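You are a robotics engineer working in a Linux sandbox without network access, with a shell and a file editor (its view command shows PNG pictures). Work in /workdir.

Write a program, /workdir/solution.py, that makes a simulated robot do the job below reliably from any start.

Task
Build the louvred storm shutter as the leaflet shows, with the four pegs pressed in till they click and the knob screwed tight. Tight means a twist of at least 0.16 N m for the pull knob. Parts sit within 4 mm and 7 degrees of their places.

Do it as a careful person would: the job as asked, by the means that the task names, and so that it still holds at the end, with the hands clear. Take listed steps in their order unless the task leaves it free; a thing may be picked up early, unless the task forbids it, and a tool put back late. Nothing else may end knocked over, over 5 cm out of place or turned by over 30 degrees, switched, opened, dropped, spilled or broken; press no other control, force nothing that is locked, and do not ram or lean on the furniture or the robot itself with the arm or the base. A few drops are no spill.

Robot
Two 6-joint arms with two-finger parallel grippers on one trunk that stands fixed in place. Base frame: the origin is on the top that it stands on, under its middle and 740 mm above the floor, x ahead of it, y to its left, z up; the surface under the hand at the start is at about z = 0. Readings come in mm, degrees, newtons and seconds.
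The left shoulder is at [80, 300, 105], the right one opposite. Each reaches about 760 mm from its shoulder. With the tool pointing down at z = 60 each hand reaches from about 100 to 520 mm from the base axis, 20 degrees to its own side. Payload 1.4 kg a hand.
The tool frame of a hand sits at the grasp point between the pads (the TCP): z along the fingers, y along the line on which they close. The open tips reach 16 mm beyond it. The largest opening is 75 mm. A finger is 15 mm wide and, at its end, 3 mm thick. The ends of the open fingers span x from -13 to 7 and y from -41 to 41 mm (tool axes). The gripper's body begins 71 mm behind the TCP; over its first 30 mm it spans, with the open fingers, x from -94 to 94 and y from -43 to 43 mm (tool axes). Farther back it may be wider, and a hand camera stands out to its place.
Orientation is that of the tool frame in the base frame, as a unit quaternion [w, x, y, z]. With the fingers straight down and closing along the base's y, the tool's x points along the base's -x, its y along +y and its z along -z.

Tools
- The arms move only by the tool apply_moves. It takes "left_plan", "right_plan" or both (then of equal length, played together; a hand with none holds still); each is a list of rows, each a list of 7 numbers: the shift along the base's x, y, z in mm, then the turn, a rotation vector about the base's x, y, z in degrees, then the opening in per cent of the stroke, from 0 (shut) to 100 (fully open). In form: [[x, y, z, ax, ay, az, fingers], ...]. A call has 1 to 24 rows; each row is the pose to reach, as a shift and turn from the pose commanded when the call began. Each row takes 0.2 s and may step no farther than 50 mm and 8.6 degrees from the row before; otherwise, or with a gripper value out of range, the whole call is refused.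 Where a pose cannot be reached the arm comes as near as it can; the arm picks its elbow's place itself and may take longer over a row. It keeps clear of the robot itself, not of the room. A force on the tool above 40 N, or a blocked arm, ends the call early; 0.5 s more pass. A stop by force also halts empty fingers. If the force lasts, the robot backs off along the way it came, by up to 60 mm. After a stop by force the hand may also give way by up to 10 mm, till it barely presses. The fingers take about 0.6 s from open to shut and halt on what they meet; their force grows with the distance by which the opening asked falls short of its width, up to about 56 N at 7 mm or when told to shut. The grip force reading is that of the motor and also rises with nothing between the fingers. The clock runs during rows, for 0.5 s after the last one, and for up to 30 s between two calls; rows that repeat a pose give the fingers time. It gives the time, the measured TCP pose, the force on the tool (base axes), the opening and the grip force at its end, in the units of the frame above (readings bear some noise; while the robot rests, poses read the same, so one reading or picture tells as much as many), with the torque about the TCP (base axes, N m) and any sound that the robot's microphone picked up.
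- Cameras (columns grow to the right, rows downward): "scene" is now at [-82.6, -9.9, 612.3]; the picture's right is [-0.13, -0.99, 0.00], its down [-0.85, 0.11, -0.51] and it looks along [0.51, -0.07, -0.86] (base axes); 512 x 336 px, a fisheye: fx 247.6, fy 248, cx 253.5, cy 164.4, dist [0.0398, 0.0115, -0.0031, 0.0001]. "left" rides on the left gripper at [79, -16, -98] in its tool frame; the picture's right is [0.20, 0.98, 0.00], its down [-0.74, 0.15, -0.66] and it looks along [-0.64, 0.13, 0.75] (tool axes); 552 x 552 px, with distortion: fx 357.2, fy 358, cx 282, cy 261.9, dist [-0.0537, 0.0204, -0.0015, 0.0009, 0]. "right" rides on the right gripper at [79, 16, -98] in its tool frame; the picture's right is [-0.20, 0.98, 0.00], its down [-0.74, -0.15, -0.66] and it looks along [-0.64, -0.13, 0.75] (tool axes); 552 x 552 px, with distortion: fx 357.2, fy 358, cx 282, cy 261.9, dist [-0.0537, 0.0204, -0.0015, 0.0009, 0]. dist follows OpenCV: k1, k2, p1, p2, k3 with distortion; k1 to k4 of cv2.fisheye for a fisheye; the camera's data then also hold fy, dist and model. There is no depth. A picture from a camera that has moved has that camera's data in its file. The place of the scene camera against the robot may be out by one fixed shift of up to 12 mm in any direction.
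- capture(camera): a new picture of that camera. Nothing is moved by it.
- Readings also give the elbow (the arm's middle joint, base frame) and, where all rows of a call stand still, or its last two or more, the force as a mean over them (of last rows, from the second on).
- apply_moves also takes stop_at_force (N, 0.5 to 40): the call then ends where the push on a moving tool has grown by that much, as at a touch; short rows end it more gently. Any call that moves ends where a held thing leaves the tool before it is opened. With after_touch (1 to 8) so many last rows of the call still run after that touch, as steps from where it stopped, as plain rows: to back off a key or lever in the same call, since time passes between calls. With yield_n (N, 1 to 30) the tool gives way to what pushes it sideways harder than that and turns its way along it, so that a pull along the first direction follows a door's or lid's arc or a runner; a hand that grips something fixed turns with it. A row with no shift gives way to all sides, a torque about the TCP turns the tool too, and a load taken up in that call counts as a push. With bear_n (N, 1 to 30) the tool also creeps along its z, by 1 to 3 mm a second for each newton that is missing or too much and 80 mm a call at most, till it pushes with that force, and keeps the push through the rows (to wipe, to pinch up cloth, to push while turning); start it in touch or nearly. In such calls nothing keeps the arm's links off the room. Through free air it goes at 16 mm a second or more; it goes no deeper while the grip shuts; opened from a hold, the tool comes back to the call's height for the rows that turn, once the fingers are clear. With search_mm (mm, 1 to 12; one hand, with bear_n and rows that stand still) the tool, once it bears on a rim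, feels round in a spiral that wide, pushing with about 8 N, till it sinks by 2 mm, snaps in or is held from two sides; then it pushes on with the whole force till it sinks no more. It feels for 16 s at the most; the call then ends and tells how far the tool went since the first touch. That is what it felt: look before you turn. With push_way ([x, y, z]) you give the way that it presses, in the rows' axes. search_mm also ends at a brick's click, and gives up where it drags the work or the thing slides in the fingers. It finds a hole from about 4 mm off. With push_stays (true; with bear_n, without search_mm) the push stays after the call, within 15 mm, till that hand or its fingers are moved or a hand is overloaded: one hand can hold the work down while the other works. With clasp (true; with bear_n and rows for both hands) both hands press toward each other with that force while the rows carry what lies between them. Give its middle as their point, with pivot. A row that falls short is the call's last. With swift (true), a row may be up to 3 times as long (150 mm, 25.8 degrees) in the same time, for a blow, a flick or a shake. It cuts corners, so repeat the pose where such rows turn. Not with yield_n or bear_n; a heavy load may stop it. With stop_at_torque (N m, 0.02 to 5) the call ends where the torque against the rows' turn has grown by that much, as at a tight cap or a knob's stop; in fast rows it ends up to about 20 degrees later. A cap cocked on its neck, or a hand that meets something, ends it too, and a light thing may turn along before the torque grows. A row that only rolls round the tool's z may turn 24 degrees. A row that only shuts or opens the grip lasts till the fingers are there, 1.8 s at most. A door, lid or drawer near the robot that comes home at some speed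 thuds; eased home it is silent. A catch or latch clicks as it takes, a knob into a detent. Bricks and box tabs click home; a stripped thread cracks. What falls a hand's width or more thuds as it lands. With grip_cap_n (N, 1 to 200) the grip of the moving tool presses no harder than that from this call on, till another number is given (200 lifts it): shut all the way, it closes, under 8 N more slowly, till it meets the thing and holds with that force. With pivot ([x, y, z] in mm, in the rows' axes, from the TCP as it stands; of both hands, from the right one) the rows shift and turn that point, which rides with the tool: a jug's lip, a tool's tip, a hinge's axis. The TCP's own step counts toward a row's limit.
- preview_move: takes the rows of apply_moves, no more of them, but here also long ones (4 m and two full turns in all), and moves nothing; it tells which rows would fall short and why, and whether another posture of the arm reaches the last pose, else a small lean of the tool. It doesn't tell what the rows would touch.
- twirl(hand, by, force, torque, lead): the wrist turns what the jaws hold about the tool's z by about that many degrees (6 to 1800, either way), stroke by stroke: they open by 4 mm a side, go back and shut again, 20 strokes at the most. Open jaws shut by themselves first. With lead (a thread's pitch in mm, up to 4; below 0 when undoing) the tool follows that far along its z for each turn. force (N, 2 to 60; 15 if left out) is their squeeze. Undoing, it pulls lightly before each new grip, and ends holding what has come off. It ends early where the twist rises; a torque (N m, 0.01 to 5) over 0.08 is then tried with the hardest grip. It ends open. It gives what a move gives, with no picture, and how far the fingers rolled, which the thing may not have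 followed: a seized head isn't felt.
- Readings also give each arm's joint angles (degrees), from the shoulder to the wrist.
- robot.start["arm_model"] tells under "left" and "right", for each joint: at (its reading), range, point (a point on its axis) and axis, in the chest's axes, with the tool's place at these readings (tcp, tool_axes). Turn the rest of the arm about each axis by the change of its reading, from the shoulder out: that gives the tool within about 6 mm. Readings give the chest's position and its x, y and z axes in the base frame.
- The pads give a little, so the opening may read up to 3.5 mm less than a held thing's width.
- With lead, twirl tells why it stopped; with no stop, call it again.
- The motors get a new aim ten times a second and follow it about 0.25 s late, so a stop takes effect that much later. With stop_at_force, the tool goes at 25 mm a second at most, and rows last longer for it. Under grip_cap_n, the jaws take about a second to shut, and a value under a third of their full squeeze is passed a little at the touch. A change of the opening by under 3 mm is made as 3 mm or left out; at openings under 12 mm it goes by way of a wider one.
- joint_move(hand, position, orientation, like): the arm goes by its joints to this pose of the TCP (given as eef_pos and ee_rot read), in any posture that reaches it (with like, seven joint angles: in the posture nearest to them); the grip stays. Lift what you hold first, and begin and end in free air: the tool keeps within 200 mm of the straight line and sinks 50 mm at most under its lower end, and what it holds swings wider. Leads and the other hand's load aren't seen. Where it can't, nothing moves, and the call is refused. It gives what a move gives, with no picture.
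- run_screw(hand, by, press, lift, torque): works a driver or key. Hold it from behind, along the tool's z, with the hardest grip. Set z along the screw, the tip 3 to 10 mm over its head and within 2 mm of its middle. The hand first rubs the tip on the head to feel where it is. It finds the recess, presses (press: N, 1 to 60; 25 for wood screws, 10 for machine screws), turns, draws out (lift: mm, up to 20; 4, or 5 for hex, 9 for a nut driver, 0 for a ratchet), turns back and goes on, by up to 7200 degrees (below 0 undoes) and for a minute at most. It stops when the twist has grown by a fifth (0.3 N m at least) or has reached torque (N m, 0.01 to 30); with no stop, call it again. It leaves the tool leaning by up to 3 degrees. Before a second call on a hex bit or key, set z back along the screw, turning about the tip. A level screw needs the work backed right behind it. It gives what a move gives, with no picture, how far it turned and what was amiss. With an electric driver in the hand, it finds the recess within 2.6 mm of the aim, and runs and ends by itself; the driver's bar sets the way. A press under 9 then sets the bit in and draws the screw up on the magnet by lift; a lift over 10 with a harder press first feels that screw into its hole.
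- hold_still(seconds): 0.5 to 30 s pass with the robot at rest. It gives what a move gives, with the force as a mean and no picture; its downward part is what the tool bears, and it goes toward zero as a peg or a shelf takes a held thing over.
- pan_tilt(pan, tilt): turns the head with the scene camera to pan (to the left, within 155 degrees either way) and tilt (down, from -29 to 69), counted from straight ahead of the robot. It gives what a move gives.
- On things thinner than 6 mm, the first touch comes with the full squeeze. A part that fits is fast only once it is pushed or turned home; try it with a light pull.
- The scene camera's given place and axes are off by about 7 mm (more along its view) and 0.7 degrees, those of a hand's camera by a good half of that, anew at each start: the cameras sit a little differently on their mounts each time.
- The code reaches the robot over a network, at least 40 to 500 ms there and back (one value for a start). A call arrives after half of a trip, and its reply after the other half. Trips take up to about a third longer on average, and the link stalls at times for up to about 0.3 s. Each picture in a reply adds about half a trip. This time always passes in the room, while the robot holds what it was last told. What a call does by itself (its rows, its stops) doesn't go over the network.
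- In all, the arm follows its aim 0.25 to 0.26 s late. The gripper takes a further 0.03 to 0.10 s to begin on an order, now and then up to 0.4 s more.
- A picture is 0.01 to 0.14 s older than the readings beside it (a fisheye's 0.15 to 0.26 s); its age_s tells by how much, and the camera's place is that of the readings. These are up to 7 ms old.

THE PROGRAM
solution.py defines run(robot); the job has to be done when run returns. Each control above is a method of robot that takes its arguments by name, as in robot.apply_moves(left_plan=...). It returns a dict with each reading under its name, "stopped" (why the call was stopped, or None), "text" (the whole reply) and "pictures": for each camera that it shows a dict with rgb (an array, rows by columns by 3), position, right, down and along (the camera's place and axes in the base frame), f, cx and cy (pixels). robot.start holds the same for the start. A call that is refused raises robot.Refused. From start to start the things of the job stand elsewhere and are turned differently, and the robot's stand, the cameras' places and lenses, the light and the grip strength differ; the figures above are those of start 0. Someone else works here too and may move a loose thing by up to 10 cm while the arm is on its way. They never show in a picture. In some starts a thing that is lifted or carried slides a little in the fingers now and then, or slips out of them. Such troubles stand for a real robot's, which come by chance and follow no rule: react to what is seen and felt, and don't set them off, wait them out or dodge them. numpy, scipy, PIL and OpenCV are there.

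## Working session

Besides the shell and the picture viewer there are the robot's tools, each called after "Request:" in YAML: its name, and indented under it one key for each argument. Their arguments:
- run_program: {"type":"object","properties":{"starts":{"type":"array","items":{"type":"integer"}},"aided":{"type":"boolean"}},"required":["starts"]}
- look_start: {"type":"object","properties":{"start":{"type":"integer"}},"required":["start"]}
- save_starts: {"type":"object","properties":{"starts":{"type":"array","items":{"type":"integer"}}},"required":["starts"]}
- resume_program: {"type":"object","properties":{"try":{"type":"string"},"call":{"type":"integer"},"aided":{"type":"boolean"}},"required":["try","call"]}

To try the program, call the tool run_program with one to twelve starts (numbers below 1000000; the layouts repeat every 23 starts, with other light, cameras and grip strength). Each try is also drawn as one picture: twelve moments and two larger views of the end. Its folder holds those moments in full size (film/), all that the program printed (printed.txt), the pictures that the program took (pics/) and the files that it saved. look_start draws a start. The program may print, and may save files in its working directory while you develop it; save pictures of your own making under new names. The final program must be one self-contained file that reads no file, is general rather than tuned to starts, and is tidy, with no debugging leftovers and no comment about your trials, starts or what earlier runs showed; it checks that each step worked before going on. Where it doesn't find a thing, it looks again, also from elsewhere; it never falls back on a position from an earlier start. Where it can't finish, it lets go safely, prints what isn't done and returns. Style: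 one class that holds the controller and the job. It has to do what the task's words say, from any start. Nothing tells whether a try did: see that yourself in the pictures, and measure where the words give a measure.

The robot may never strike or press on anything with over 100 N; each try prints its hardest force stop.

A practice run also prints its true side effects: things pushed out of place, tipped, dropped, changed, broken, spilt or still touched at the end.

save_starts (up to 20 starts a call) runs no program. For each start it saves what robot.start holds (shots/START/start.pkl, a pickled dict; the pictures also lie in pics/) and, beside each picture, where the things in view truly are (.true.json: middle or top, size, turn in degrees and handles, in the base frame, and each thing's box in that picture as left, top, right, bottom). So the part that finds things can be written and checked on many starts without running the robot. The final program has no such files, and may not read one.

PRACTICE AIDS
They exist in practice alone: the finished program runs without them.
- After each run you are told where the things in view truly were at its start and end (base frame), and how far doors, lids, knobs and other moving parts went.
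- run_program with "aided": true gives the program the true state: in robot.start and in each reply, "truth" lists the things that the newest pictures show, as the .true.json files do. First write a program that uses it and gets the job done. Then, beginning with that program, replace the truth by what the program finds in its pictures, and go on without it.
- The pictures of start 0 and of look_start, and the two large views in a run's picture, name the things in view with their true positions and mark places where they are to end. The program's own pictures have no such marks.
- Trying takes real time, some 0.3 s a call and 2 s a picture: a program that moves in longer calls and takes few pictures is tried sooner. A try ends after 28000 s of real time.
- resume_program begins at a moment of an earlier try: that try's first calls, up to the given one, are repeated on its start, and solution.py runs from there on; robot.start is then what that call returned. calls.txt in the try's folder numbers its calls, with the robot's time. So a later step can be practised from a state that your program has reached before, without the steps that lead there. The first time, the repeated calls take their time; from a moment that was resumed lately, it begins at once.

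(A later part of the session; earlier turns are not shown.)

```bash
cd /workdir/dev; cat p3_things.py; cat p5_motion.py
```

```text
# ---------------------------------------------------------------- the parts and the gripper

RAIL_TOP, COMB_TOP, COMB_FLOOR, STUD_TOP = 49.4, 41.6, 6.3, 59.0
SLOT_PITCH, SLOT_LEAN = 34.0, 40.0
PEG_STARTED, KNOB_GRIP, TIGHT = 11.6, 12.0, 0.28
PEG_HOLES = [np.array([89.25 * a, 136.2 * b, COMB_TOP]) for a in (1, -1) for b in (1, -1)]
CAMERA_MOUNT = pose_of([78.6, 16.3, -97.9], [-0.203, 0.9792, 0], [-0.6432, -0.1333, 0.754])


def frame_solids():
    """The frame, its origin on the bench under its middle, its left end towards y."""
    def wall(slot, outline):
        return [(y - SLOT_PITCH * slot, z) for y, z in outline]

    upper = [(121.3, COMB_FLOOR - 0.01), (95.8, 36.7), (94.1, COMB_TOP)]
    lower = [(111.9, COMB_FLOOR - 0.01), (84.3, 39.2), (78.6, COMB_TOP)]
    teeth = [upper + [(149, 6), (149, COMB_TOP)], wall(6, lower) + [(-149, 6), (-149, COMB_TOP)]]
    teeth += [wall(slot, lower) + wall(slot + 1, upper) for slot in range(6)]
    solids = []
    for s in (1, -1):
        comb = [s * 78.3, s * 101]
        solids += [box([s * 100.4, s * 115], [-170, 170], [0, RAIL_TOP]),
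                   box([-115, 115], [s * 148.5, s * 170], [0, RAIL_TOP]), box(comb, [-149, 149], [0, COMB_FLOOR])]
        solids += [prism(tooth, comb) for tooth in teeth]
    return solids


def gripper_solids(hand, width):
    """Fingers, carriage and body in the tool's frame; the left gripper mirrors the right one."""
    waist = [[-28.4, 0.8, -11.8], [6.7, 0.75, -11.8], [6.7, 7.5, -11.8], [-22.4, 4.8, -11.8]]
    tip = waist + [[6.7, 0, 15], [-4.2, 0, 15], [6.7, 2.8, 15], [-4.2, 2.8, 15], [-17, 0.05, 1]]
    solids = [box([-20, 6.7], np.array([-23.1, 35.4]) - width / 2, [-64, -70]), box([-94, 0], [-44, 37], [-70.8, -100])]
    for s, thick, top in ((1, 26.1, -62.2), (-1, 23.1, -65)):
        root = waist + [[6.7, 22.9, -48.6], [6.7, thick, -56.6], [6.7, thick, top], [6.7, 4.1, top],
                        [-62.3, 3.15, -48.8], [-72.3, 4.65, top], [-30, thick - 2, top]]
        solids += [(np.array(piece) + Y * width / 2) * [1, s, 1] for piece in (tip, root)]
    return [solid * [1, -SIDE[hand], 1] for solid in solids]


def nominal_mount(hand):
    return CAMERA_MOUNT if hand == "right" else np.diag([1, -1, 1, 1.0]) @ CAMERA_MOUNT @ np.diag([-1, 1, 1, 1.0])


TIP_CORNERS = np.array([[6.7, 0, 15], [-4.2, 0, 15], [-17, 0, 1]])
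PAD = np.array([0, 0, 9.0])


class Grasp:
    """A way to hold a part: the tool's pose in the part's frame, the width held, and what speaks against it."""

    def __init__(self, pose, width, cost=0.0, final=True):
        self.pose, self.width, self.cost, self.final = pose, width, cost, final
        self.opening = width + 18


def pinches(spot, down, along, depth, width, pitches, best=0, cost=0.0, final=False):
    """Grasps that reach depth beyond spot, the camera towards along and raised by each pitch.

    Only a final grasp serves to put the part in its seat; the others serve to turn it or pass it on.
    """
    grasps = []
    for pitch in pitches:
        c, s = math.cos(math.radians(pitch)), math.sin(math.radians(pitch))
        T = pose_of(spot, along * c - down * s, down * c + along * s) @ shift(-PAD)
        T = shift(down * (depth - ((apply(T, TIP_CORNERS) - spot) @ down).max())) @ T
        grasps.append(Grasp(T, width, cost + (pitch - best) ** 2 / 500, final))
    return grasps


class Kind(Shape):
    """A kind of thing to be found: how many there are, and the poses in which one can lie on the bench.

    A part also has the turns that leave it looking the same, and its grasps.
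    """

    def __init__(self, name, count, colour, solids, rests=(np.eye(4),), turns=(np.eye(4),), grasps=(), **options):
        super().__init__(colour, solids, **options)
        self.name, self.count, self.turns, self.grasps = name, count, np.array(turns), grasps
        self.rests = [shift(-Z * apply(T, self.corners)[:, 2].min()) @ T for T in rests]
        self.round = len(turns) > 4


FLIPS, ROLLS = [np.eye(4), turn(X * 180), turn(Y * 180), turn(Z * 180)], fan(Z, range(0, 360, 15))
FRAME = Kind("frame", 1, "teal", frame_solids(), step=4.0, holes=[(hole, 4.4, 1) for hole in PEG_HOLES])
SLAT = Kind("slat", 7, "white", [box([-98.5, 98.5], [-2.8, 2.8], [-20.6, 20.6])], [turn(X * 90)], FLIPS,
            pinches(np.array([43.5, 0, 20.5]), -Z, X, 16, 6, range(-50, 31, 10), -5, final=True)
            + pinches(np.array([18, 0, 20.5]), -Z, X, 16, 6, range(-20, 21, 10), cost=2.5, final=True)
            + pinches(np.array([-20, 0, 20.5]), -Z, X, 16, 6, range(-20, 21, 20), cost=2.5)
            + pinches(np.array([43.5, 3, 0]), -Y, X, 5, 41, range(-45, 31, 15)), enough=15)
STRIP = Kind("cover strip", 2, "yellow", [box([-147, 147], [-10, 10], [-6.1, 6.1])], fan(X, (0, 90)), FLIPS,
             pinches(np.array([85, 0, 6]), -Z, X, 5.5, 20, range(-30, 31, 10), final=True)
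             + pinches(np.array([45, 0, 6]), -Z, X, 10, 20, range(-45, 31, 15))
             + pinches(np.array([45, 10, 0]), -Y, X, 14, 12, range(-45, 31, 15))
             + pinches(np.array([132, 0, 6]), -Z, X, 10, 20, (-48, -35, -20, 0, 20), -20, cost=2)
             + pinches(np.array([132, 10, 0]), -Y, X, 14, 12, (-48, -35, -20, 0, 20), -20, cost=2)
             + [Grasp(turn(X * slant) @ grasp.pose, 21, 4, False) for slant in (-16, 16) for x in (45, 132)
                for grasp in pinches(np.array([x, 0, 6]), -Z, X, 7.5, 20, (-35, -15))],
             holes=[(np.array([x, 0, 6.1 * up]), 4.5, up) for x in (-136.2, 136.2) for up in (1, -1)])
PEG = Kind("peg", 4, "brown", [lathe([(8, -7.6), (8, 5), (5.5, 8)]), lathe([(2.6, -33), (4, -29.3), (4, -7)])],
           fan(Y, (-90, 180)), ROLLS,
           pinches(np.array([8, 0, -1]), -X, -Z, 15, 16, (30, 35), 35, final=True)
           + pinches(np.array([8, 0, -1]), -X, Z, 15, 16, (-40, -44, -48), -40, final=True)
           + pinches(np.array([8, 0, -1]), -X, -Z, 15, 16, (-48, *range(-40, 21, 10)))
           + pinches(np.array([8, 0, -1]), -X, Z, 15, 16, range(-30, 31, 10))
           + pinches(np.array([8, 0, -12.5]), -X, Y, 15, 41, (-48, *range(-40, 31, 10)), cost=1.5)
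           + pinches(np.array([8, 0, -12.5]), -X, -Y, 15, 41, (-48, *range(-40, 31, 10)), cost=1.5)
           + pinches(np.array([8, 0, -27]), -X, -Z, 15, 8, (-49,), cost=3)
           + [grasp for s in (1, -1) for grasp in pinches(np.array([8, 5 * s, -12.5]), -X, s * Y, 12, 41, (-50.5,), cost=5)]
           + [Grasp(turn(X * slew) @ grasp.pose, 18, grasp.cost + 2.5, False) for slew in (-25, 25) for s in (1, -1)
              for grasp in pinches(np.array([8, 0, -1]), -X, s * Z, 15, 16, range(-30, 31, 10))],
           step=1.5, enough=12)
PEG_PRESSES = pinches(np.array([0, 0, 8]), -Z, X, 11, 16, range(-40, 11, 10))
KNOB = Kind("knob", 1, "yellow", [lathe([(14, -0.2), (14, 10), (8.6, 14)]), lathe([(9, -14), (9, 0.5)])],
            fan(Y, (0, -70, 180)), ROLLS,
            pinches(np.array([0, 0, 5]), -Z, X, 7, 28, (0,), final=True)
            + pinches(np.array([0, 0, 5]), -Z, X, 10, 28, (-51, -48, *range(-45, 46, 10)), cost=0.3)
            + pinches(np.array([0, 0, 5]), Z, X, 7.5, 28, range(-45, 41, 15), cost=0.3),
            step=1.5, enough=15)
PARTS = SLAT, STRIP, PEG, KNOB
# For a part let go in its seat, in its own axes: how well its place is known, and how far off it may be (mm, degrees).
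SEATED = {SLAT: (([0.7, 0.7, 2], [1, 1.5, 0.5]), [10, 4, 3.5, 12, 2.5, 3]),
          STRIP: (([2, 2, 0.5], [0.5, 0.2, 0.5]), [3, 4, 2.5, 4, 4, 4]),
          PEG: (([2, 2, 3], 3), [5, 5, PEG_STARTED + 0.5, 10, 10, 10]),
          KNOB: (([1, 1, 2], 2), [3, 3, 9, 8, 8, 8])}
RACK_SLOTS = [shift([0, 31 * n, 28.5]) for n in range(-3, 4)]
RACK = Kind("rack of slats", 1, "white", [apply(slot, SLAT.corners) for slot in RACK_SLOTS], step=4.0)
RACK.rests = [np.eye(4)]
BLOCK = Kind("peg block", 1, "pale", [box([-95, 95], [-25, 25], [0, 22])])
REST = Kind("rest", 1, "pale", [box([x - 8, x + 8], [-50, 50], [0, 14]) for x in (-90, 90)]
            + [box([-90, 90], [-8, 8], [0, 10])])
LEAFLET = Shape("white", [box([-215, 215], [-5, 120], [0, 312])], 1000.0)
HOLDER = Shape("pale", [box([-70, 70], [-111, 111], [0, 22])])
BATTENS = Shape("pale", [box([s * 115, s * 131], [-95, 95], [0, 20]) for s in (1, -1)]
                + [box([-65, 65], [s * 170, s * 186], [0, 20]) for s in (1, -1)], 100.0)
STUD = Shape("dark", [box([-4, 4], [155, 163], [RAIL_TOP, STUD_TOP])])
WALL = Shape("wood", [box([-900, 900], [-100, 0], [0, 900])], 1000.0)
TRUNK = Shape("dark", [box([-120, 25], [-44, 44], [0, 700])]
              + [box([5, 115], [y - 55, y + 55], [0, 88]) for y in (-300, 300)], 100.0)
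GUARDED = Shape("dark", [box([-135, 55], [-73, 73], [0, 700])]
                + [box([60 - x, 60 + x], [side - y, side + y], [-60, z]) for side in (-300, 300)
                   for x, y, z in ((80, 129, 60), (57, 57, 117))], 1000.0)

CELL = 2.0
MAP = np.stack(np.meshgrid(np.arange(-80, 780, CELL), np.arange(-1100, 1100, CELL), 0, indexing="ij"), -1)[:, :, 0]


# ---------------------------------------------------------------- the controller and the job

class Setback(Exception):
    """A step did not work out; the job takes stock and has another go."""


class Place:
    """Where a part is taken or let go, with its equivalent poses there."""

    def __init__(self, kind, pose):
        if kind.round and abs(pose[2, 2]) < 0.9:
            lying = min(kind.rests, key=lambda rest: abs(rest[2, 2]))
            pose = pose_of(pose[:3, 3], Z, unit(pose[:3, 2] * [1, 1, 0]) * lying[2, 0] + lying[2, 2] * Z)
        elif kind.round:
            pose = pose_of(pose[:3, 3], X, pose[2, 2] * Z)
        self.kind, self.pose, self.poses = kind, pose, pose @ kind.turns

    def away(self, T):
        """The shift by which a tool at T lifts the part away: out of a slot or hole, or else backwards too."""
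        if self.kind is SLAT:
            return 60 * steepest(T)
        return 40 * Z if self.pose[2, 3] > COMB_TOP else 30 * (Z - T[:3, 2])


class Seat(Place):
    """Where a part belongs (home); it is let go so many millimetres short of that."""

    def __init__(self, name, kind, home, up, short, lift):
        super().__init__(kind, shift(up * short) @ home)
        self.name, self.home, self.up, self.lift, self.part, self.done = name, home, up, lift, None, False

    def away(self, T):
        return self.up * self.lift

    def misfit(self):
        """The step from home to where its part is, in the axes of the part."""
        pose = max(inverse(self.home) @ self.part.pose @ self.kind.turns, key=np.trace)
        step = gap(np.eye(4), pose)
        return step * [1, 1, 1, 1, 1, not self.kind.round]


class ShutterBuilder:
    """Finds the parts, moves the arms and builds the shutter."""

    def __init__(self, robot):
        self.robot, self.random = robot, np.random.default_rng(0)
        self.arms = [Arm(hand) for hand in HANDS]
        self.things, self.seats, self.guard = [Thing(TRUNK, np.eye(4))], [], Room(None, [Thing(GUARDED, np.eye(4))])
        self.frame, self.bench = None, np.ones(MAP.shape[:2], bool)
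        self.balances, self.grippers, self.slots, self.lost = {}, {}, [], set()
        self.outlooks, self.mirages = itertools.cycle([(0, 0), (-20, -55), (15, 0), (0, -55), (-20, 0)]), []
        self.scene_error, self.clicked, self.fussy = 0.0, False, True
        self.take_readings(robot.start)

    # ------------------------------------------------------------ moving

    def take_readings(self, reply):
        for arm in self.arms:
            arm.read(np.delete(reply[arm.hand + "_joint angles"], 2), reply[arm.hand + "_width"])
        self.clicked |= "snap" in reply["text"] or "click" in reply["text"]
        return reply

    def other(self, arm):
        return self.arms[arm is self.arms[0]]

    def reset_aim(self, arm):
        """Makes the arm's command known exactly, by sending it to where it is."""
        arm.aim = forward(arm.hand, arm.q + arm.lag(arm.q, np.zeros(6)))
        x, y, z, w = Rotation.from_matrix(arm.aim[:3, :3]).as_quat().tolist()
        try:
            self.take_readings(self.robot.joint_move(hand=arm.hand, position=arm.aim[:3, 3].tolist(),
                                                     orientation=[w, x, y, z], like=np.insert(arm.q, 2, 0).tolist()))
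            arm.aim_known = True
        except self.robot.Refused:
            pass

    def play(self, arm, aims, **options):
        """Commands these joint angles, one set a row, and gives the last reply."""
        poses = [forward(arm.hand, q) for q in aims]
        while poses:
            steps = [gap(arm.aim, T) for T in poses[:24]]
            steps = list(itertools.takewhile(lambda step: length(step[3:]) < 110, steps))
            rows = [[*step.tolist(), arm.opening / 0.75] for step in steps]
            try:
                reply = self.take_readings(self.robot.apply_moves(**{arm.hand + "_plan": rows}, **options))
            except self.robot.Refused as refusal:
                self.reset_aim(arm)
                raise Setback(f"a move of the {arm.hand} arm was refused: {refusal}") from None
            arm.aim, poses = poses[len(rows) - 1], poses[len(rows):]
            if reply["stopped"] or "out of reach" in reply["text"]:
                for each in self.arms if reply["stopped"] else [arm]:
                    each.aim, each.aim_known = forward(each.hand, each.q), False
                arm.barred.append(arm.q)
                raise Setback(f"the {arm.hand} arm was stopped: {reply['stopped'] or 'out of reach'}")
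        return reply

    def sweep(self, arm, aims, pace=1.0, **options):
        """Eases the command along these joint angles; at pace 1 the rows are as long as they may be."""
        aims = [joints_for(arm.hand, arm.aim), *aims]
        fine = np.vstack([aims[0]] + [np.linspace(a, b, int(np.abs(b - a).max() / 2) + 2)[1:]
                                      for a, b in zip(aims, aims[1:])])
        poses = [forward(arm.hand, q) for q in fine]
        sizes = [max(length(step[:3]) / 44, length(step[3:]) / 7) for step in map(gap, poses, poses[1:])]
        progress = np.cumsum([0, *np.maximum(sizes, np.abs(np.diff(fine, axis=0)).max(1) / 9) + 1e-6])
        t = np.linspace(0, 1, math.ceil(1.5 * progress[-1] / pace) + 1)[1:]
        at = progress[-1] * np.append(t * t * (3 - 2 * t), 1)
        return self.play(arm, np.column_stack([np.interp(at, progress, column) for column in fine.T]), **options)

    def follow(self, arm, path, pace=1.0, free=True):
        """Takes the joints through the path, each commanded ahead by its friction; a slow move takes that up first."""
        aims, last = [], arm.q
        lead = joints_for(arm.hand, arm.aim) - arm.q
        for q in path:
            moving = np.abs(q - last) > 0.07
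            arm.way = np.where(moving, np.sign(q - last), arm.way)
            lead = np.where(moving, arm.lag(q, arm.way), lead)
            if pace < 0.35 and not aims:
                aims.append(last + lead)
            last = np.where(moving, q, last)
            aims.append(last + lead)
        reply = self.sweep(arm, aims, pace)
        if free and arm.aim_known:
            arm.learn_lag(path[-1], moving)
        return reply

    def glide(self, arm, goal, pace=0.3, free=True):
        """Takes the tool along a straight line."""
        start = arm.pose()
        step = gap(start, goal)
        count = math.ceil(max(length(step[:3]) / 4, length(step[3:]) / 1.5, 1))
        path = [arm.joints(nudged(start, step * (n + 1) / count)) for n in range(count)]
        if min(map(joint_room, path)) < min(1.0, joint_room(arm.q) - 1):
            raise Setback(f"the {arm.hand} arm cannot reach")
        return self.follow(arm, path, pace, free)

    def rise(self, arm, step):
        """Shifts the tool by the step, or by as much of it as the joints allow."""
        goals = [shift(step * share) @ arm.pose() for share in (1.0, 0.8, 0.6, 0.4)]
        self.glide(arm, next((T for T in goals if joint_room(arm.joints(T)) > 1), goals[-1]), 0.4, free=False)

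    def settle(self, arm, goal, tolerance=0.8):
        """Brings the tool to within so many millimetres of the goal, or as near as the joints' friction lets it."""
        for count in range(10):
            step = gap(arm.pose(), goal)
            if max(length(step[:3]), 3 * length(step[3:])) < tolerance + 0.04 * count ** 2:
                return
            self.glide(arm, goal, 0.5)

    def grip(self, arm, opening, **options):
        """Sets the fingers' opening (mm), with the joints' commands slack so that the arm stays put."""
        arm.opening = opening
        self.play(arm, [arm.q + arm.lag(arm.q, np.zeros(6))] * 4, **options)

    # ------------------------------------------------------------ finding ways

    def room(self, arm, without=(), margin=None):
        """What the arm has to mind; the other arm counts only if a margin round it is given."""
        other, without = self.other(arm), [*without, *(each.load for each in self.arms)]
        balls = None if margin is None else other.balls(other.q, other.width, other.cargo())
        return Room(arm, [thing for thing in self.things if thing not in without], balls, margin)

    def balks(self, arm, path, opening):
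        """For each leg of a path: whether the robot would hold the arm back there, to keep clear of itself."""
        rows, count = [[0.0] * 7], 24 // len(path)
        for a, b in zip([arm.q, *path], path):
            for q in np.linspace(a, b, count + 1)[1:]:
                step = gap(arm.aim, forward(arm.hand, q + arm.lag(q, np.sign(b - a))))
                rotvec = min(step[3:], step[3:] - 360 * unit(step[3:]), key=lambda v: length(v - rows[-1][3:6]))
                rows.append([*step[:3].tolist(), *rotvec.tolist(), opening / 0.75])
        try:
            text = self.robot.preview_move(**{arm.hand + "_plan": rows[1:]})["text"]
        except self.robot.Refused:
            text = ""
        short = re.search(r"short: row ([\d, ]+).*would meet", text)
        return np.isin(range(len(path)), [(int(row) - 1) // count for row in short[1].split(",")] if short else [])

    def route(self, arm, goal, room, berth=30):
        """Joint angles that lead to the goal, so many millimetres clear of everything on the way; or None."""
        width, load, ends = arm.opening if not arm.load else arm.width, arm.cargo(), (arm.q, goal)
        tight = [(forward(arm.hand, q)[:3, 3], room.clearance(q, width, load)) for q in ends]
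        weights = np.array([1.0, 1.0, 0.8, 0.45, 0.4, 0.3])

        def clear(a, b):
            for q in np.linspace(a, b, int(np.abs((b - a) * weights).sum() / 2.5) + 2)[1:]:
                place = forward(arm.hand, q)[:3, 3]
                if joint_room(q) < min(4, joint_room(a), joint_room(b)) - 0.5:
                    return False
                eased = [(length(place - end), end[2], clearance) for end, clearance in tight]
                if place[2] < min(110, *(z + 0.3 * far - 6 for far, z, _ in eased)):
                    return False
                if room.clearance(q, width, load) < min(berth, *(gap + 0.15 * far - 4 for far, _, gap in eased)):
                    return False
            return True

        nodes = [*ends] + [q - np.array(lift) for q in ends
                           for lift in ([0, 7, 0, 0, 0, 0], [0, 18, 0, -8, 0, 0], [0, 35, -8, -20, 0, 0])]
        nodes += [np.array([q[0], *fold, 90, roll]) for q in ends for fold in FOLDS for roll in (arm.q[5], goal[5])]
        nodes += arm.trail[-6:]
        for _ in range(900 // berth):
            nodes.append(arm.q + (goal - arm.q) * self.random.uniform(size=6)
                         + self.random.normal([0, -20, 0, 0, 0, 0], [15, 15, 20, 20, 20, 20]))
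        nodes = np.array(nodes[:2] + [q for q in nodes[2:] if joint_room(q) > 4])
        costs = cdist(nodes * weights, nodes * weights) + 3
        for _ in range(6):
            path = cheapest_path(costs, lambda a, b: costs[a, b] if clear(nodes[a], nodes[b]) else math.inf, 300)
            if path is None:
                break
            barred = np.flatnonzero(self.balks(arm, nodes[path[1:]], width))
            if not len(barred):
                return nodes[path[1:]]
            costs[path[barred[0]], path[barred[0] + 1]] = math.inf
        return None

    def travel(self, arm, goal, together=False):
        """Takes the arm to these joint angles; the other arm makes way unless the two work together."""
        if joint_room(goal) < 1:
            raise Setback(f"the {arm.hand} arm cannot reach")
        if not together:
            self.make_way(arm, np.linspace(arm.q, goal, 5))
        for margin, berth in ((12, 30), (12, 15)) if together else ((45, 30), (20, 30), (20, 15)):
            path = self.route(arm, goal, self.room(arm, margin=margin), berth)
            if path is not None:
                break
            if not together:
                self.make_way(arm, np.linspace(arm.q, goal, 5), math.inf)
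        else:
            raise Setback(f"the {arm.hand} arm finds no free way")
        arm.trail += [arm.q, *path[:-1]]
        self.follow(arm, path)
        if not arm.aim_known or np.abs(arm.q - goal).max() > 2:
            self.reset_aim(arm)
            self.follow(arm, [goal], 0.5)

    def make_way(self, arm, postures, near=130.0):
        """Folds the other arm out of the way if it is near this one in any of these postures."""
        other, mine = self.other(arm), np.vstack([arm.balls(q, arm.width, arm.cargo()) for q in postures])

        def crowding(q):
            balls = other.balls(q, other.width, other.cargo())
            return np.exp(-(cdist(balls[:, :3], mine[:, :3]) - balls[:, 3:] - mine[:, 3]).min(1) / 30).sum()

        if between(mine, other.balls(other.q, other.width, other.cargo())) < near:
            goals = [np.array([azimuth, *FOLDS[0], 90, 0.0]) for azimuth in (0, -35, -70, 35)]
            for goal in sorted(goals, key=lambda q: crowding(q) + abs(q[0]) / 1000):
                path = self.route(other, goal, self.room(other, margin=30)) if crowding(goal) < 0.8 * crowding(other.q) else None
                if path is not None:
                    self.follow(other, path)
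                    return

    def ease(self, arm, tools):
        """For an array of tool poses: how awkward they are by the joints' limits and the bench alone; inf if barred."""
        q = arm.joints(tools, rough=True)
        body = tool_balls(arm.hand, 30, np.eye(4))
        body = body[body[:, 2] < -50]
        height = (tools[..., 2, :3] @ body[:, :3].T + tools[..., 2, 3:] - body[:, 3]).min(-1)
        slack = np.where((height > 0) & (tools[..., 2, 2] < 0), joint_room(q), 0)
        return np.where(slack > 4, 15 / np.maximum(slack, 1) + (q[..., 5] / 150) ** 2, np.inf)

    def effort(self, arm, room, T, aways, width):
        """How awkward it is to work at the tool pose T and to leave by these shifts; inf where it cannot be done."""
        tools = np.array([shift(away) @ T for away in (np.zeros(3), *aways)])
        awkward = self.ease(arm, tools).max()
        if awkward == math.inf:
            return math.inf
        postures = arm.joints(tools, rough=True)
        clearance = min(room.clearance(q, width) for q in postures)
        balls = np.vstack([tool_balls(arm.hand, width, forward(arm.hand, q)) for q in postures])
        guarded = (self.guard.distances(balls[:, :3]) - balls[:, 3]).min()
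        if clearance < -2:
            return math.inf
        if guarded < 20 or postures[:, 2].max() > 130:
            above = np.array([postures[-1, 0], -20, 90, 70, 90, postures[-1, 5]])
            inward = shift(12 * unit((arm_base(arm.hand) - T[:3, 3]) * [1, 1, 0])) @ tools[1::-1]
            balks = self.balks(arm, [above, postures[-1], *postures, *arm.joints(inward, rough=True)], width)
            if balks[2:-2].any():
                return math.inf
            awkward += 4 * balks[-2:].any()
        awkward += 2 / (1 + clearance) if clearance > 0 else 2 - 3 * clearance
        return awkward + max(12 - guarded, 0) / 4 + sum(6 * math.exp(-length(postures[0] - q) / 20) for q in arm.barred)
```

```bash
cd /workdir/dev; cat p7_job.py; cat dbg.py
```

```text
    # ------------------------------------------------------------ planning how a part gets to its seat

    def tools_at(self, place, grasp):
        """The tool poses for a grasp at a place; a round part is only ever held with level jaws."""
        tools = place.poses @ grasp.pose
        return tools[np.abs(tools[:, 2, 1]) < 0.13] if place.kind.round else tools

    def best_tool(self, arm, room, place, grasp):
        """The easiest tool pose for a grasp at a place: (effort, pose)."""
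        tools, best = self.tools_at(place, grasp), (math.inf, None)
        awkward = self.ease(arm, tools)
        for n in np.argsort(awkward):
            if awkward[n] >= best[0]:
                break
            T = tools[n]
            if isinstance(place, Seat):
                effort = self.effort(arm, room, T, [place.away(T)], grasp.width + 6)
            else:
                effort = self.effort(arm, room, T, [place.away(T), -55 * T[:3, 2]], grasp.opening)
            best = min(best, (effort, T), key=lambda option: option[0])
        return best

    def tool_for(self, arm, part, place, grasp):
        T = self.best_tool(arm, self.room(arm, [part]), place, grasp)[1]
        if T is None:
            raise Setback(f"the {arm.hand} hand has no room at the {part.shape.name}")
        return T

    def free_places(self, part, count, drop=1):
        """Places picked at random where the part can be let go just over the bench, well apart from everything."""
        kind, places = part.shape, []
        room = Room(None, [thing for thing in self.things if thing is not part])
        outline = kind.points[::1 + len(kind.points) // 40]
        for _ in range(15 * count):
            row, column = self.random.integers([100, 0], [330, MAP.shape[1]])
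            rest = kind.rests[0] if kind.round else kind.rests[self.random.integers(len(kind.rests))]
            pose = shift(MAP[row, column] + drop * Z) @ turn(Z * self.random.uniform(0, 360)) @ rest
            reach = min(length(pose[:3, 3] - arm_base(hand)) for hand in HANDS)
            if (250 < reach < 480 and length(pose[:3, 3]) > 200
                    and self.bench[row, np.clip(column + np.array([-90, 90]), 0, MAP.shape[1] - 1)].all()
                    and room.distances(apply(pose, outline)).min() > 35):
                places.append(Place(kind, pose))
                if len(places) == count:
                    break
        return places

    def meeting(self, kind, giver, given, taker, taken):
        """How one hand can offer its part to the other: (effort, the giver's tool pose, the taker's grasp)."""
        random, options = np.random.default_rng(1), []
        offers = random_turns(3000, random)
        offers[:, :3, 3] = random.uniform([200, -130, 140], [400, 130, 220], (3000, 3))
        slack = np.minimum(*(joint_room(giver.joints(offers @ shift(-back * Z), rough=True)) for back in (0, 50)))
        offers, slack = offers[slack > 10], slack[slack > 10]
        fingers = tool_balls(giver.hand, given.opening, given.pose)
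        for pose in kind.turns @ taken.pose:
            if between(fingers, tool_balls(taker.hand, taken.opening + 6, pose)) > 22:
                tools = offers @ inverse(given.pose) @ pose
                both = np.minimum.reduce([slack] + [joint_room(taker.joints(tools @ shift(-back * Z), rough=True))
                                                    for back in (0, 60)])
                options += [(20 / both[n], offers[n], tools[n], pose) for n in np.flatnonzero(both > 10)]
        rooms = [self.room(arm, self.loose(kind)) for arm in (giver, taker)]
        for effort, offer, tool, pose in sorted(options, key=lambda option: option[0])[:40]:
            giving, taking = giver.joints(offer, rough=True), taker.joints(tool, rough=True)
            if (rooms[0].clearance(giving, given.width, (kind, inverse(given.pose))) > 35
                    and rooms[1].clearance(taking, taken.opening) > 35
                    and between(giver.balls(giving, given.opening), taker.balls(taking, taken.opening + 6)) > 20):
                return effort, offer, Grasp(pose, taken.width, taken.cost, taken.final)
        return math.inf, None, None

    def plan(self, part, seat, relays, drop):
        """The cheapest chain of holds (arm, grasp) and places from where the part is to its seat: (cost, chain)."""
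        kind = part.shape
        holder = next((arm for arm in self.arms if arm.load is part), None)
        places = [Place(kind, part.pose), seat, *self.free_places(part, relays, drop)]
        holds = [(holder, Grasp(inverse(holder.hold), holder.grasp.width, 0, holder.grasp.final))] if holder else []
        holds += itertools.product(self.arms, kind.grasps)
        nodes, rooms = places + holds, {arm: self.room(arm, [part]) for arm in self.arms}
        poses, spots = np.array([place.poses for place in places]), np.array([place.pose[:3, 3] for place in places])
        detours = (cdist(spots, spots[:2]).sum(1) - length(spots[1] - spots[0])) / 500
        costs = np.full((len(nodes), len(nodes)), np.inf)
        for n, (arm, grasp) in enumerate(holds, len(places)):
            tools = poses @ grasp.pose
            usable = (tools[..., 2, 2] < 0) & ((np.abs(tools[..., 2, 1]) < 0.13) | (not kind.round))
            awkward = np.full(usable.shape, np.inf)
            awkward[usable] = self.ease(arm, tools[usable])
            costs[:len(places), n] = awkward.min(1) + grasp.cost
            costs[n, :len(places)] = awkward.min(1) + detours + 3
            costs[n, 1] = awkward[1].min() if grasp.final else np.inf
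            for m, (taker, taken) in enumerate(holds, len(places)):
                if taker is not arm and not kind.round:
                    costs[n, m] = 5 + taken.cost + 6 * (kind is STRIP and taken.final)
        if holder:
            costs[0], costs[:, len(places)] = np.inf, np.inf
            costs[0, len(places)] = 0.01

        def checked_cost(a, b):
            if min(a, b) >= len(places):
                return costs[a, b] + self.meeting(kind, *nodes[a], *nodes[b])[0]
            if a == 0 and holder:
                return costs[a, b]
            place, (arm, grasp) = nodes[min(a, b)], nodes[max(a, b)]
            effort = self.best_tool(arm, rooms[arm], place, grasp)[0]
            return effort + (grasp.cost if a < b else 0 if place is seat else detours[b] + 3)

        path = cheapest_path(costs, checked_cost, 500)
        if path is None:
            return math.inf, []
        return sum(costs[edge] for edge in zip(path, path[1:])), [nodes[n] for n in path]

    def best_plan(self, parts, seat):
        """The part that gets to the seat most easily, and its chain; places on the bench are tried if need be."""
        options = []
        for relays, drop in ((0, 1), (120, 1), (400, 1), (400, 8)):
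            options += [(*self.plan(part, seat, relays, drop), part) for part in parts]
            cost, chain, part = min(options, key=lambda option: option[0])
            if cost < (math.inf if relays else 12 if seat.kind is SLAT else 7):
                return part, chain
        for part in parts:
            part.sure = False
        if seat.kind.round and parts[0] in self.loose(seat.kind):
            self.nudge(parts[self.random.integers(len(parts))])
        if len(self.all_of(seat.kind)) < seat.kind.count:
            self.lost.add(seat.kind)
        raise Setback(f"no hand can bring a {seat.kind.name} to its seat")

    # ------------------------------------------------------------ taking, passing on and putting down

    def close_on(self, arm, part, grasp):
        """Shuts the fingers on the part, which comes to lie square between the pads."""
        self.grip(arm, 0)
        if not grasp.width - 4.5 < arm.width < grasp.width + 3:
            print('  closed to', arm.width)
            self.grip(arm, grasp.opening)
            part.sure = False
            raise Setback(f"the {arm.hand} hand missed the {part.shape.name}")
        hold = inverse(arm.pose()) @ part.pose
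        hold = max(hold @ part.shape.turns, key=lambda T: np.trace(T[:3, :3] @ grasp.pose[:3, :3]))
        across = hold[:3, :3] @ grasp.pose[:3, 1].round()
        if arm.width < np.ptp(part.shape.corners @ grasp.pose[:3, 1].round()) + 0.8:
            hold = shift(PAD) @ turn(np.degrees(cross(across, Y))) @ shift(-PAD) @ hold
        hold[1, 3] = inverse(grasp.pose)[1, 3]
        arm.load, arm.hold, arm.grasp = part, hold, grasp
        arm.carry()

    def let_go(self, arm, opening):
        arm.load = None
        self.grip(arm, opening)

    def reach_for(self, arm, part, T, together=False):
        """Brings the open fingers round the part; their pose T follows it as it is seen from ever nearer."""
        self.travel(arm, arm.joints(T @ shift(-60 * Z)), together)
        for mm, standoff, pace in ((3, 25, 0.6), (1, 0, 0.3)):
            before, picture = part.pose, self.photograph(arm)
            seen = self.measure(arm, picture, part, part.doubt(mm), 0.7 if together else 0.55)
            if seen and standoff and self.fussy and part.shape is STRIP and seen.ends < 0.35 and seen.amiss > 12:
                seen = None
            if not (seen or together or part.shape.round and not standoff):
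                if not self.spot_again(arm, picture, part):
                    arm.barred.append(arm.joints(T))
                raise Setback(f"the {part.shape.name} is not where it was")
            step = gap(before, part.pose) * ([1, 1, 1, 0, 0, 1] if part.shape.round else 1)
            T = nudged(before, step) @ inverse(before) @ T
            self.glide(arm, T @ shift(-standoff * Z), pace)
        if length(gap(arm.pose(), T)[:3]) < 12:
            self.settle(arm, T, 1.0)
        if length(gap(arm.pose(), T)[:3]) > 5:
            arm.barred.append(arm.q)
            part.sure = False
            raise Setback(f"something is in the way of the {arm.hand} hand")

    def pick(self, arm, part, grasp):
        place = Place(part.shape, part.pose)
        part.pose, arm.opening = place.pose, grasp.opening
        self.reach_for(arm, part, self.tool_for(arm, part, place, grasp))
        self.close_on(arm, part, grasp)
        self.rise(arm, place.away(arm.pose()))
        self.see_load(arm, self.photograph(arm))

    def put_down(self, arm, place):
        part, grasp = arm.load, Grasp(inverse(arm.hold), arm.grasp.width)
        T = self.tool_for(arm, part, place, grasp)
        goal = T @ arm.hold
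        self.travel(arm, arm.joints(shift(0.7 * place.away(T)) @ T))
        self.see_load(arm, self.photograph(arm))
        T = goal @ inverse(arm.hold)
        T[2, 3] -= min(apply(T, TIP_CORNERS)[:, 2].min(), 0) + 1
        self.glide(arm, T, 0.25, free=False)
        self.let_go(arm, grasp.opening)
        part.pose, part.sure = shift(-Z * part.lowest()) @ part.pose, False
        self.glide(arm, arm.pose() @ shift(-55 * Z), 0.5)
        self.measure(arm, self.photograph(arm), part, part.doubt(3), 0.7)
        part.ground()

    def set_aside(self, arm):
        """Lets go of the load just over a free spot of the bench, as near to lying as the hand can hold it."""
        part, room, poses = arm.load, self.room(arm), random_turns(6000, self.random)
        poses[:, :3, 3] = self.random.choice([place.pose[:3, 3] for place in self.free_places(part, 60)], len(poses))
        poses[:, 2, 3] = 4 - (poses[:, 2, :3] @ part.shape.corners.T).min(1)
        tools = poses @ inverse(arm.hold)
        for T in tools[np.argsort(poses[:, 2, 3] + self.ease(arm, tools))[:200]]:
            if (self.effort(arm, room, T, [60 * Z], arm.grasp.opening) < 5
                    and room.clearance(arm.joints(T), arm.width, arm.cargo()) > 2):
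                self.travel(arm, arm.joints(shift(60 * Z) @ T))
                self.glide(arm, T, free=False)
                self.let_go(arm, arm.grasp.opening)
                self.lose(part)
                self.rise(arm, 60 * Z)
                return

    def nudge(self, part):
        """Pushes a small part that no hand can take a little way, with shut fingertips, to where there is more room."""
        spot, options = part.pose[:3, 3] * [1, 1, 0], []
        tips = combined(fan(Z, range(0, 360, 30)), fan(Y, (0, -15, -30, -45)), DOWN, fan(Z, range(0, 360, 45)), shift(-15 * Z))
        tips[:, 2, 3] = 2 - (tips[:, 2, :3] @ TIP_CORNERS.T).min(1)
        for arm, way in itertools.product(self.arms, fan(Z, range(0, 360, 30))[:, :3, 0]):
            behind = 12 + np.argmax(Room(None, [part]).distances(spot + 6 * Z - np.outer(range(12, 70), way)) > 11)
            space = self.room(arm, [part]).distances(spot + 10 * Z + np.outer([30, 60, 90], way)).min()
            tools = shift(spot - behind * way) @ tips
            gain = way @ unit(np.clip(spot, [330, -450, 0], [331, 450, 0]) - spot + 0.1)
            costs = self.ease(arm, tools) - 2 * np.abs(tools[:, :3, 1] @ way) + 150 / max(space, 1) - 4 * gain
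            options += [(costs[n], arm, tools[n], (behind + 45) * way) for n in np.argsort(costs)[:60]
                        if costs[n] < 20 and gain > -0.2]
        for _, arm, T, push in sorted(options, key=lambda option: option[0]):
            if (self.effort(arm, self.room(arm), T, [50 * Z], 0) < 15
                    and self.effort(arm, self.room(arm, [part]), shift(push) @ T, [50 * Z, -push / 2], 0) < 15):
                arm.opening = 30
                self.travel(arm, arm.joints(shift(50 * Z) @ T))
                self.measure(arm, self.photograph(arm), part, part.doubt(3))
                arm.opening, T = 0, shift(part.pose[:3, 3] * [1, 1, 0] - spot) @ T
                for goal in (shift(25 * Z) @ T, T, shift(push) @ T, shift(push + 50 * Z) @ T):
                    self.glide(arm, goal, 0.15, free=False)
                part.pose = shift(45 * unit(push)) @ part.pose
                self.lose(part)
                return

    def hand_over(self, giver, taken):
        taker, part = self.other(giver), giver.load
        given = Grasp(inverse(giver.hold), giver.grasp.width)
        _, offer, taken = self.meeting(part.shape, giver, given, taker, taken)
        if offer is None:
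            raise Setback("the hands cannot meet")
        self.travel(giver, giver.joints(offer))
        self.grip(giver, 0)
        self.see_load(giver, self.photograph(giver))
        taker.opening = taken.opening + 6
        self.reach_for(taker, part, part.pose @ taken.pose, together=True)
        self.close_on(taker, part, taken)
        self.let_go(giver, given.opening + 2)
        self.glide(giver, giver.pose() @ shift(-50 * Z), 0.6)
        self.see_load(taker, self.photograph(taker))

    def candidates(self, kind):
        """Loose parts of a kind that a hand's camera has seen closely; it looks for one if there is none."""
        for look in range(kind.count + 7):
            if kind is SLAT and not self.slots:
                racks = self.all_of(RACK)
                self.look_at(racks[0].pose[:3, 3] + 40 * Z, 280, racks[0]) if racks else self.survey()
                continue
            parts = [part for part in self.loose(kind) if self.on_frame(part.pose[:3, 3])] or self.loose(kind)
            parts = sorted(parts, key=lambda part: (part.lowest() > 3, part.pose[1, 3]))[:1 if kind is SLAT else None]
            unsure = [part for part in parts if not part.sure or part.shaky and self.fussy and look < 4]
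            if not parts or kind in self.lost:
                self.lost.discard(kind)
                self.seek(kind)
            elif unsure:
                unsure[0].sure = unsure[0].shaky = False
                self.look_at(unsure[0].pose[:3, 3], 200 if kind.round else 290, unsure[0])
                if unsure[0] in self.things and not unsure[0].sure:
                    self.forget(unsure[0])
            else:
                return parts
        raise Setback(f"no {kind.name} is to be made out")

    def fetch(self, seat):
        """Gets a part for the seat into a hand that can put it there: (arm, the part's pose on letting go)."""
        for _ in range(8):
            holder = next((arm for arm in self.arms if arm.load), None)
            part, chain = self.best_plan([holder.load] if holder else self.candidates(seat.kind), seat)
            if not holder:
                self.pick(chain[1][0], part, chain[1][1])
            elif chain[2] is seat:
                return holder, self.tool_for(holder, part, seat, chain[1][1]) @ holder.hold
            elif isinstance(chain[2], Place):
                self.put_down(holder, chain[2])
            else:
                self.hand_over(holder, chain[2][1])
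        raise Setback(f"the {seat.kind.name} does not come to hand as it should")


# ======== development only
import pickle, time, traceback, os
np.set_printoptions(precision=2, suppress=True, linewidth=170)
_print = print; LOG = []
def print(*a): LOG.append(' '.join(map(str, a)))
import io, base64, zlib
class Counted:
    def __init__(s, robot, n=0): s.robot, s.calls, s.start, s.Refused = robot, n, robot.start, robot.Refused
    def __getattr__(s, name):
        f = getattr(s.robot, name)
        def call(**k): s.calls += 1; return f(**k)
        return call
def statics():
    d = {}
    for k, v in globals().items():
        if isinstance(v, Shape) or k in ('Arm', 'Thing', 'Seat', 'Place', 'Grasp'): d[k] = v
    return d
def dump(state):
    ids = {id(v): k for k, v in statics().items()}
    def conv(o):
        if id(o) in ids: return ('static', ids[id(o)])
        if isinstance(o, (Arm, Thing, Place, Grasp)):
            if id(o) not in seen: seen[id(o)] = len(objs); objs.append(None); objs[seen[id(o)]] = (type(o).__name__, conv(o.__dict__))
            return ('obj', seen[id(o)])
        if isinstance(o, dict): return ('dict', [(conv(k), conv(v)) for k, v in o.items()])
        if isinstance(o, (list, tuple, set)): return (type(o).__name__, [conv(v) for v in o])
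        return ('raw', o)
    seen, objs = {}, []; top = conv(state)
    return zlib.compress(pickle.dumps((top, objs)))
def undump(blob):
    top, objs = pickle.loads(zlib.decompress(blob)); S = statics(); made = [object.__new__(S[k]) for k, _ in objs]
    def conv(o):
        k, v = o
        return {'static': lambda: S[v], 'obj': lambda: made[v], 'dict': lambda: {conv(a): conv(b) for a, b in v}, 'raw': lambda: v,
                'list': lambda: [conv(a) for a in v], 'tuple': lambda: tuple(conv(a) for a in v), 'set': lambda: {conv(a) for a in v}}[k]()
    for m, (_, d) in zip(made, objs): m.__dict__.update(conv(d))
    return conv(top)
CK = None
class Dev(ShutterBuilder):
    def checkpoint(s, name):
        if not hasattr(s.robot, 'calls'): return
        state = {k: v for k, v in s.__dict__.items() if k not in ('robot', 'guard', 'grippers', 'outlooks', 'pic', 'last', 'seen')}
        open(f'ck_{s.robot.calls}_{name.replace(" ", "")}.bin', 'wb').write(dump(state))
    def fill(s, seat):
        s.checkpoint(seat.name); print(seat.name, f't{s.t:.0f} call{s.robot.calls}'); super().fill(seat)
    def restore(s):
        s.__dict__.update(undump(base64.b64decode(CK))); s.robot.calls = CK_CALL; [x.__dict__.setdefault('shaky', False) for x in s.things]; [x.__dict__.setdefault('trail', []) for x in s.arms]; [setattr(x, 'done', x.part is not None) for x in s.seats if not hasattr(x, 'done')]; s.balances = {k: v for k, v in s.balances.items() if len(v) == 3}
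    n = 0; t = 0; truth = {}; store = []; texts = []; moves = []
    def take_readings(s, reply):
        s.t = reply['t']; s.last = reply; s.texts.append(reply['text'])
        return super().take_readings(reply)
    def photograph(s, arm):
        s.flush()
        data = s.robot.capture(camera=arm.hand)
        s.seen = data.get('truth', [])
        data = data['pictures'][arm.hand]
        p = Picture(data, arm.pose() @ arm.mount, s.balances.get(arm.hand)); s.balances[arm.hand] = p.balance
        s.n += 1; p.fits = []; p.tag = f'{s.n} {arm.hand[0]} t{s.t:.0f}'; s.pic = p
        s.store.append(dict(n=s.n, hand=arm.hand, data=data, pose=p.pose, balance=p.balance, width=arm.width, tool=arm.pose(), q=arm.q, meas=[]))
        return p
    def play(s, arm, aims, **o):
        q0 = arm.q
        try: return super().play(arm, aims, **o)
        finally:
            extra = [l for l in s.last['text'].split('\n') if not l.startswith(('t:', 'left_', 'right_', 'chest', 'head')) and 'joints allow' not in l and 'stops so far' not in l]
            s.moves.append(f"t{s.t:.1f} {arm.hand[0]} rows{len(aims)} q{arm.q.round(1)} lead{(aims[-1] - arm.q).round(1)} p{arm.pose()[:3, 3].round(1)} F{s.last[arm.hand + '_wrist_force']} w{arm.width} {' '.join(extra)}")
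            if extra: print('   TEXT', s.t, extra)
    def flush(s):
        p = getattr(s, 'pic', None)
        if p is None: return
        im = np.clip(p.rgb[..., ::-1] * 1.2, 0, 255).astype(np.uint8).copy()
        for f in p.fits:
            if hasattr(f, 'marks'):
                for x, g in zip(f.marks[0], f.marks[2]):
                    cv2.circle(im, tuple(np.round(np.clip(x, -999, 999) * 8).astype(int).tolist()), 8, (0, 255, 0) if g else (0, 0, 255), -1, cv2.LINE_AA, 3)
        if not p.fisheye: im = im[::-1, ::-1].copy()
        cv2.putText(im, p.tag, (5, 24), 0, .9, (0, 255, 255), 2)
        cv2.imwrite(f'd{s.n:03d}.jpg', im); s.pic = None
    def measure(s, arm, picture, thing, doubt, *aa, **kw):
        g = thing.pose.copy(); c0 = picture.pose.copy(); t0 = time.process_time(); real = picture.fit; fits = []
        def spy(*a, **k): fits.append(real(*a, **k)); return fits[-1]
        picture.fit = spy; f = super().measure(arm, picture, thing, doubt, *aa, **kw); del picture.fit
        b = f or max(fits, key=Fit.worth); picture.fits.append(b); name = name_of(thing.shape)
        s.store[-1]['meas'].append(dict(name=name, guess=g, doubt=doubt, cam=c0, fit=b.pose, ok=f is not None, count=b.count, share=b.share))
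        print(f'   #{s.n} {arm.hand[0]} {name}{"*" if thing is arm.load else ""} {"ok" if f else "NO"} n{b.count} {b.share:.2f}/{b.ends:.1f} x{len(fits)} d', gap(g, b.pose).round(1), f'{time.process_time() - t0:.1f}s')
        return f
    def settle(s, arm, goal, *a, **k):
        t = s.t; e = gap(arm.pose(), goal); ok = super().settle(arm, goal, *a, **k)
        if VERBOSE: print(f'   settle {arm.hand[0]} {ok} {s.t - t:.0f}s', e.round(1), '->', gap(arm.pose(), goal).round(1))
        return ok
    def route(s, arm, goal, room, *a):
        t0 = time.process_time(); p = super().route(arm, goal, room, *a)
        if VERBOSE or p is None: print(f'   route {arm.hand[0]} t{s.t:.0f}', goal.round(), None if p is None else len(p), f'{time.process_time() - t0:.1f}s')
        return p
    def balks(s, arm, path, opening):
        r = super().balks(arm, path, opening); s.nb = getattr(s, 'nb', 0) + 1
        if r.any(): print('   balks', arm.hand[0], r.astype(int), np.round(path[-1]))
        return r
    def overview(s):
        s.flush(); p = super().overview(); s.n += 1; p.fits = []; p.tag = f'{s.n} scene t{s.t:.0f}'; s.pic = p
        return p
    def survey(s):
        super().survey()
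        print('  survey', [(name_of(t.shape), t.pose[:2, 3].round().tolist()) for t in s.things if t.shape in (FRAME, STRIP, PEG, KNOB, RACK, BLOCK, REST, LEAFLET)])
    def best_plan(s, parts, seat):
        t0 = time.process_time(); part, chain = super().best_plan(parts, seat)
        gs = seat.kind.grasps
        print('  plan', '>'.join('@' + str(c.pose[:2, 3].round()) if isinstance(c, Place) else c[0].hand[0].upper() + str(gs.index(c[1]) if c[1] in gs else 'h') for c in chain), f't{s.t:.0f} {time.process_time() - t0:.1f}s')
        return part, chain
    def forget(s, part):
        print('  forget', part.shape.name, part.pose[:3, 3].round()); super().forget(part)
    def look_at(s, point, distance, target=None):
        print('  look_at', point.round(), target and target.shape.name); super().look_at(point, distance, target)
def name_of(shape): return getattr(shape, 'name', '?')
VERBOSE = False
def run(robot):
    if CK and 'left_joint angles' not in robot.start: robot.start = robot.hold_still(seconds=0.5)
    d = Dev(Counted(robot))
    if CK: d.restore()
    try: d.build()
    except Exception: print(traceback.format_exc()[-500:])
    d.flush(); print('END t', d.t); open('log.txt', 'w').write('\n'.join(LOG) + '\n'); _print('\n'.join(l for l in LOG if not l.startswith('  '))[-300:])
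    open('moves.txt', 'w').write('\n'.join(d.moves)); open('texts.txt', 'w').write('\n\n'.join(d.texts))
    pickle.dump(d.store, open('store.pkl', 'wb'))
```

```bash
cd /workdir/dev; cat lg.sh; sh lg.sh 039_start77 176 200 170; echo; sh lg.sh 039_start78 205 218 170; echo; sh lg.sh 039_start82 200 213 170; echo;  sh lg.sh 039_start76 163 180 170; sed -n '/^class Fit/,/^class Picture/p' p2_vision.py
```

```text
# lg.sh RUN from to : compact log
d=$(ls -d /workdir/runs/*$1 2>/dev/null | head -1); [ -z "$d" ] && d=$(ls -d /workdir/runs/*$1* | head -1)
cut -c1-${4:-130} $d/log.txt | sed -n "$2,$3p" | grep -v 'frame ok' | grep -v balks | grep -v "\['stops so far" | sed 's/  */ /g; s/\[ /[/g; s/ [0-9.]*s$//; s/cover //'
 #64 r slat* ok n74 0.79/0.6 x5 d [0.2 -0. 0.1 -0.1 -0.6 -0.4]
 miss 4.7 [0.62 3.51 -1.31 0.23 -0.02 0.56]
 lowered [0.05 0.16 0.26 0.06 -0.01 0.18]
 lowered [1.56 -1.02 -0.43 -0.15 -0.21 -0.43]
 lowered [0.98 0.53 1.51 -0.24 -0.97 -0.29]
 lowered [1.32 -1.75 0.78 0.11 -0. -0.35]
 #65 r slat* ok n67 0.84/0.8 x5 d [0.1 -0. 0.1 0. -0.2 -0. ]
 now [1.09 -20.86 24.35 0.26 -0.25 -0.36] [31.33 32.79]
 lowered [0.19 -0.54 0.87 0.03 0.03 -0.24]
 #66 r slat ok n102 0.79/0.6 x5 d [17.4 -0.6 0.5 1.4 -0.1 -0.2]
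 seated [17.36 -0.22 0.83 1.42 -0.22 -0.06]
 #67 l slat ok n120 0.97/0.2 x5 d [-0.4 1.3 -1.1 2.4 0.1 0.2]
 seated [16.92 0.07 -0.91 3.84 0.01 0. ]
SETBACK the slat is not in its seat
slat 7 t514 call324
SETBACK no hand can bring a slat to its seat
slat 7 t514 call324
 look_at [330. 43. 23.] slat
 #68 l slat ok n159 1.00/0.0 x5 d [0.1 -0.7 -11.6 -0.4 -0.3 -0. ]
SETBACK no hand can bring a slat to its seat

 lowered [1.1 -0.26 1.41 0.02 0. -0.33]
 #86 r slat* ok n62 0.89/0.8 x1 d [0. 0.1 -0. -0.1 -0.4 -0.3]
 now [1.02 -20.43 23.99 -0.07 -0.44 -0.69] [30.17 32.85]
 lowered [-0.57 -0.49 0.7 0.09 0.2 -0.22]
 #87 r slat ok n101 0.86/0.8 x5 d [18. -0.7 0.3 1.4 0.1 0. ]
 seated [18.02 -0.28 0.61 1.38 0.05 -0.03]
 #88 r slat ok n163 0.99/0.4 x5 d [-0.6 0.7 -1.2 0. -0.1 -0. ]
 seated [17.42 -0.53 -0.71 1.38 -0.04 0.03]
SETBACK the slat is not in its seat
slat 7 t708 call460
SETBACK no hand can bring a slat to its seat

 lowered [0.39 0.35 -0.57 0.08 -0.25 -0.16]
 #76 r slat* ok n59 0.91/0.8 x1 d [-0.1 0.2 -0.2 0.1 0.3 0.3]
 now [-0.18 -19.39 21.96 0.16 0.02 0.12] [29.45 29.12]
 lowered [1.35 0.4 -0.79 0.18 -0.13 -0.18]
 #77 r slat ok n102 0.82/0.5 x5 d [17.6 -0.8 0.4 1.5 0.1 -0. ]
 seated [17.64 -0.32 0.8 1.46 0.03 -0.08]
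 #78 r slat ok n168 0.99/0.4 x5 d [-0.2 0.6 -1.6 0. -0. 0.1]
 seated [17.49 -0.86 -0.83 1.48 0.07 0.02]
SETBACK the slat is not in its seat
slat 7 t680 call412
SETBACK no hand can bring a slat to its seat

 now [-0.23 -19.47 21.88 0.09 -0.07 0.24] [29.46 29.1 ]
 lowered [1.5 -0.96 0.2 0.03 -0.32 -0.34]
 #63 r slat ok n124 0.94/0.5 x5 d [18.1 -0.7 0.5 1.9 -0.1 -0.2]
 seated [18.09 -0.19 0.85 1.92 -0.21 -0.1 ]
 #64 r slat ok n165 0.98/0.5 x5 d [-1.1 0.8 -1.2 -0.1 0.2 0.3]
 seated [17.01 -0.41 -0.58 1.79 0.09 0. ]
SETBACK the slat is not in its seat
slat 6 t560 call326
 plan @[336. -204.]>R3>@[319. -210.] t560
 #65 r slat ok n143 0.89/0.4 x40 d [3. 0.6 -2.4 0.8 -0.2 -0. ]
 #66 r slat ok n145 0.91/0.4 x40 d [-0.2 0.6 -0.3 0.1 -0. 0. ]
 #67 r slat* ok n85 0.87/1.0 x16 d [-17.2 -1. 0.8 -0. 0.1 0.1]
 plan @[321. -242.]>Rh>@[319. -210.] t582
 #68 r slat* ok n85 0.87/1.0 x1 d [-0. -0.5 0.6 0.2 -0.2 -0.2]
class Fit:
    """A fitted pose, the inverse covariance that the picture lends it, and the edge points that agree.

    ends is their share among the edges that cross the shape's x axis, and so place a long part lengthwise;
    amiss counts the points of those edges that do not agree.
    """

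    def __init__(self, pose, evidence, good, crosswise):
        self.pose, self.evidence, self.count, self.share = pose, evidence, good.sum(), good.mean()
        self.ends, self.amiss = good[crosswise].sum() / max(crosswise.sum(), 8), (~good[crosswise]).sum()

    def worth(self):
        return self.count * self.share
```

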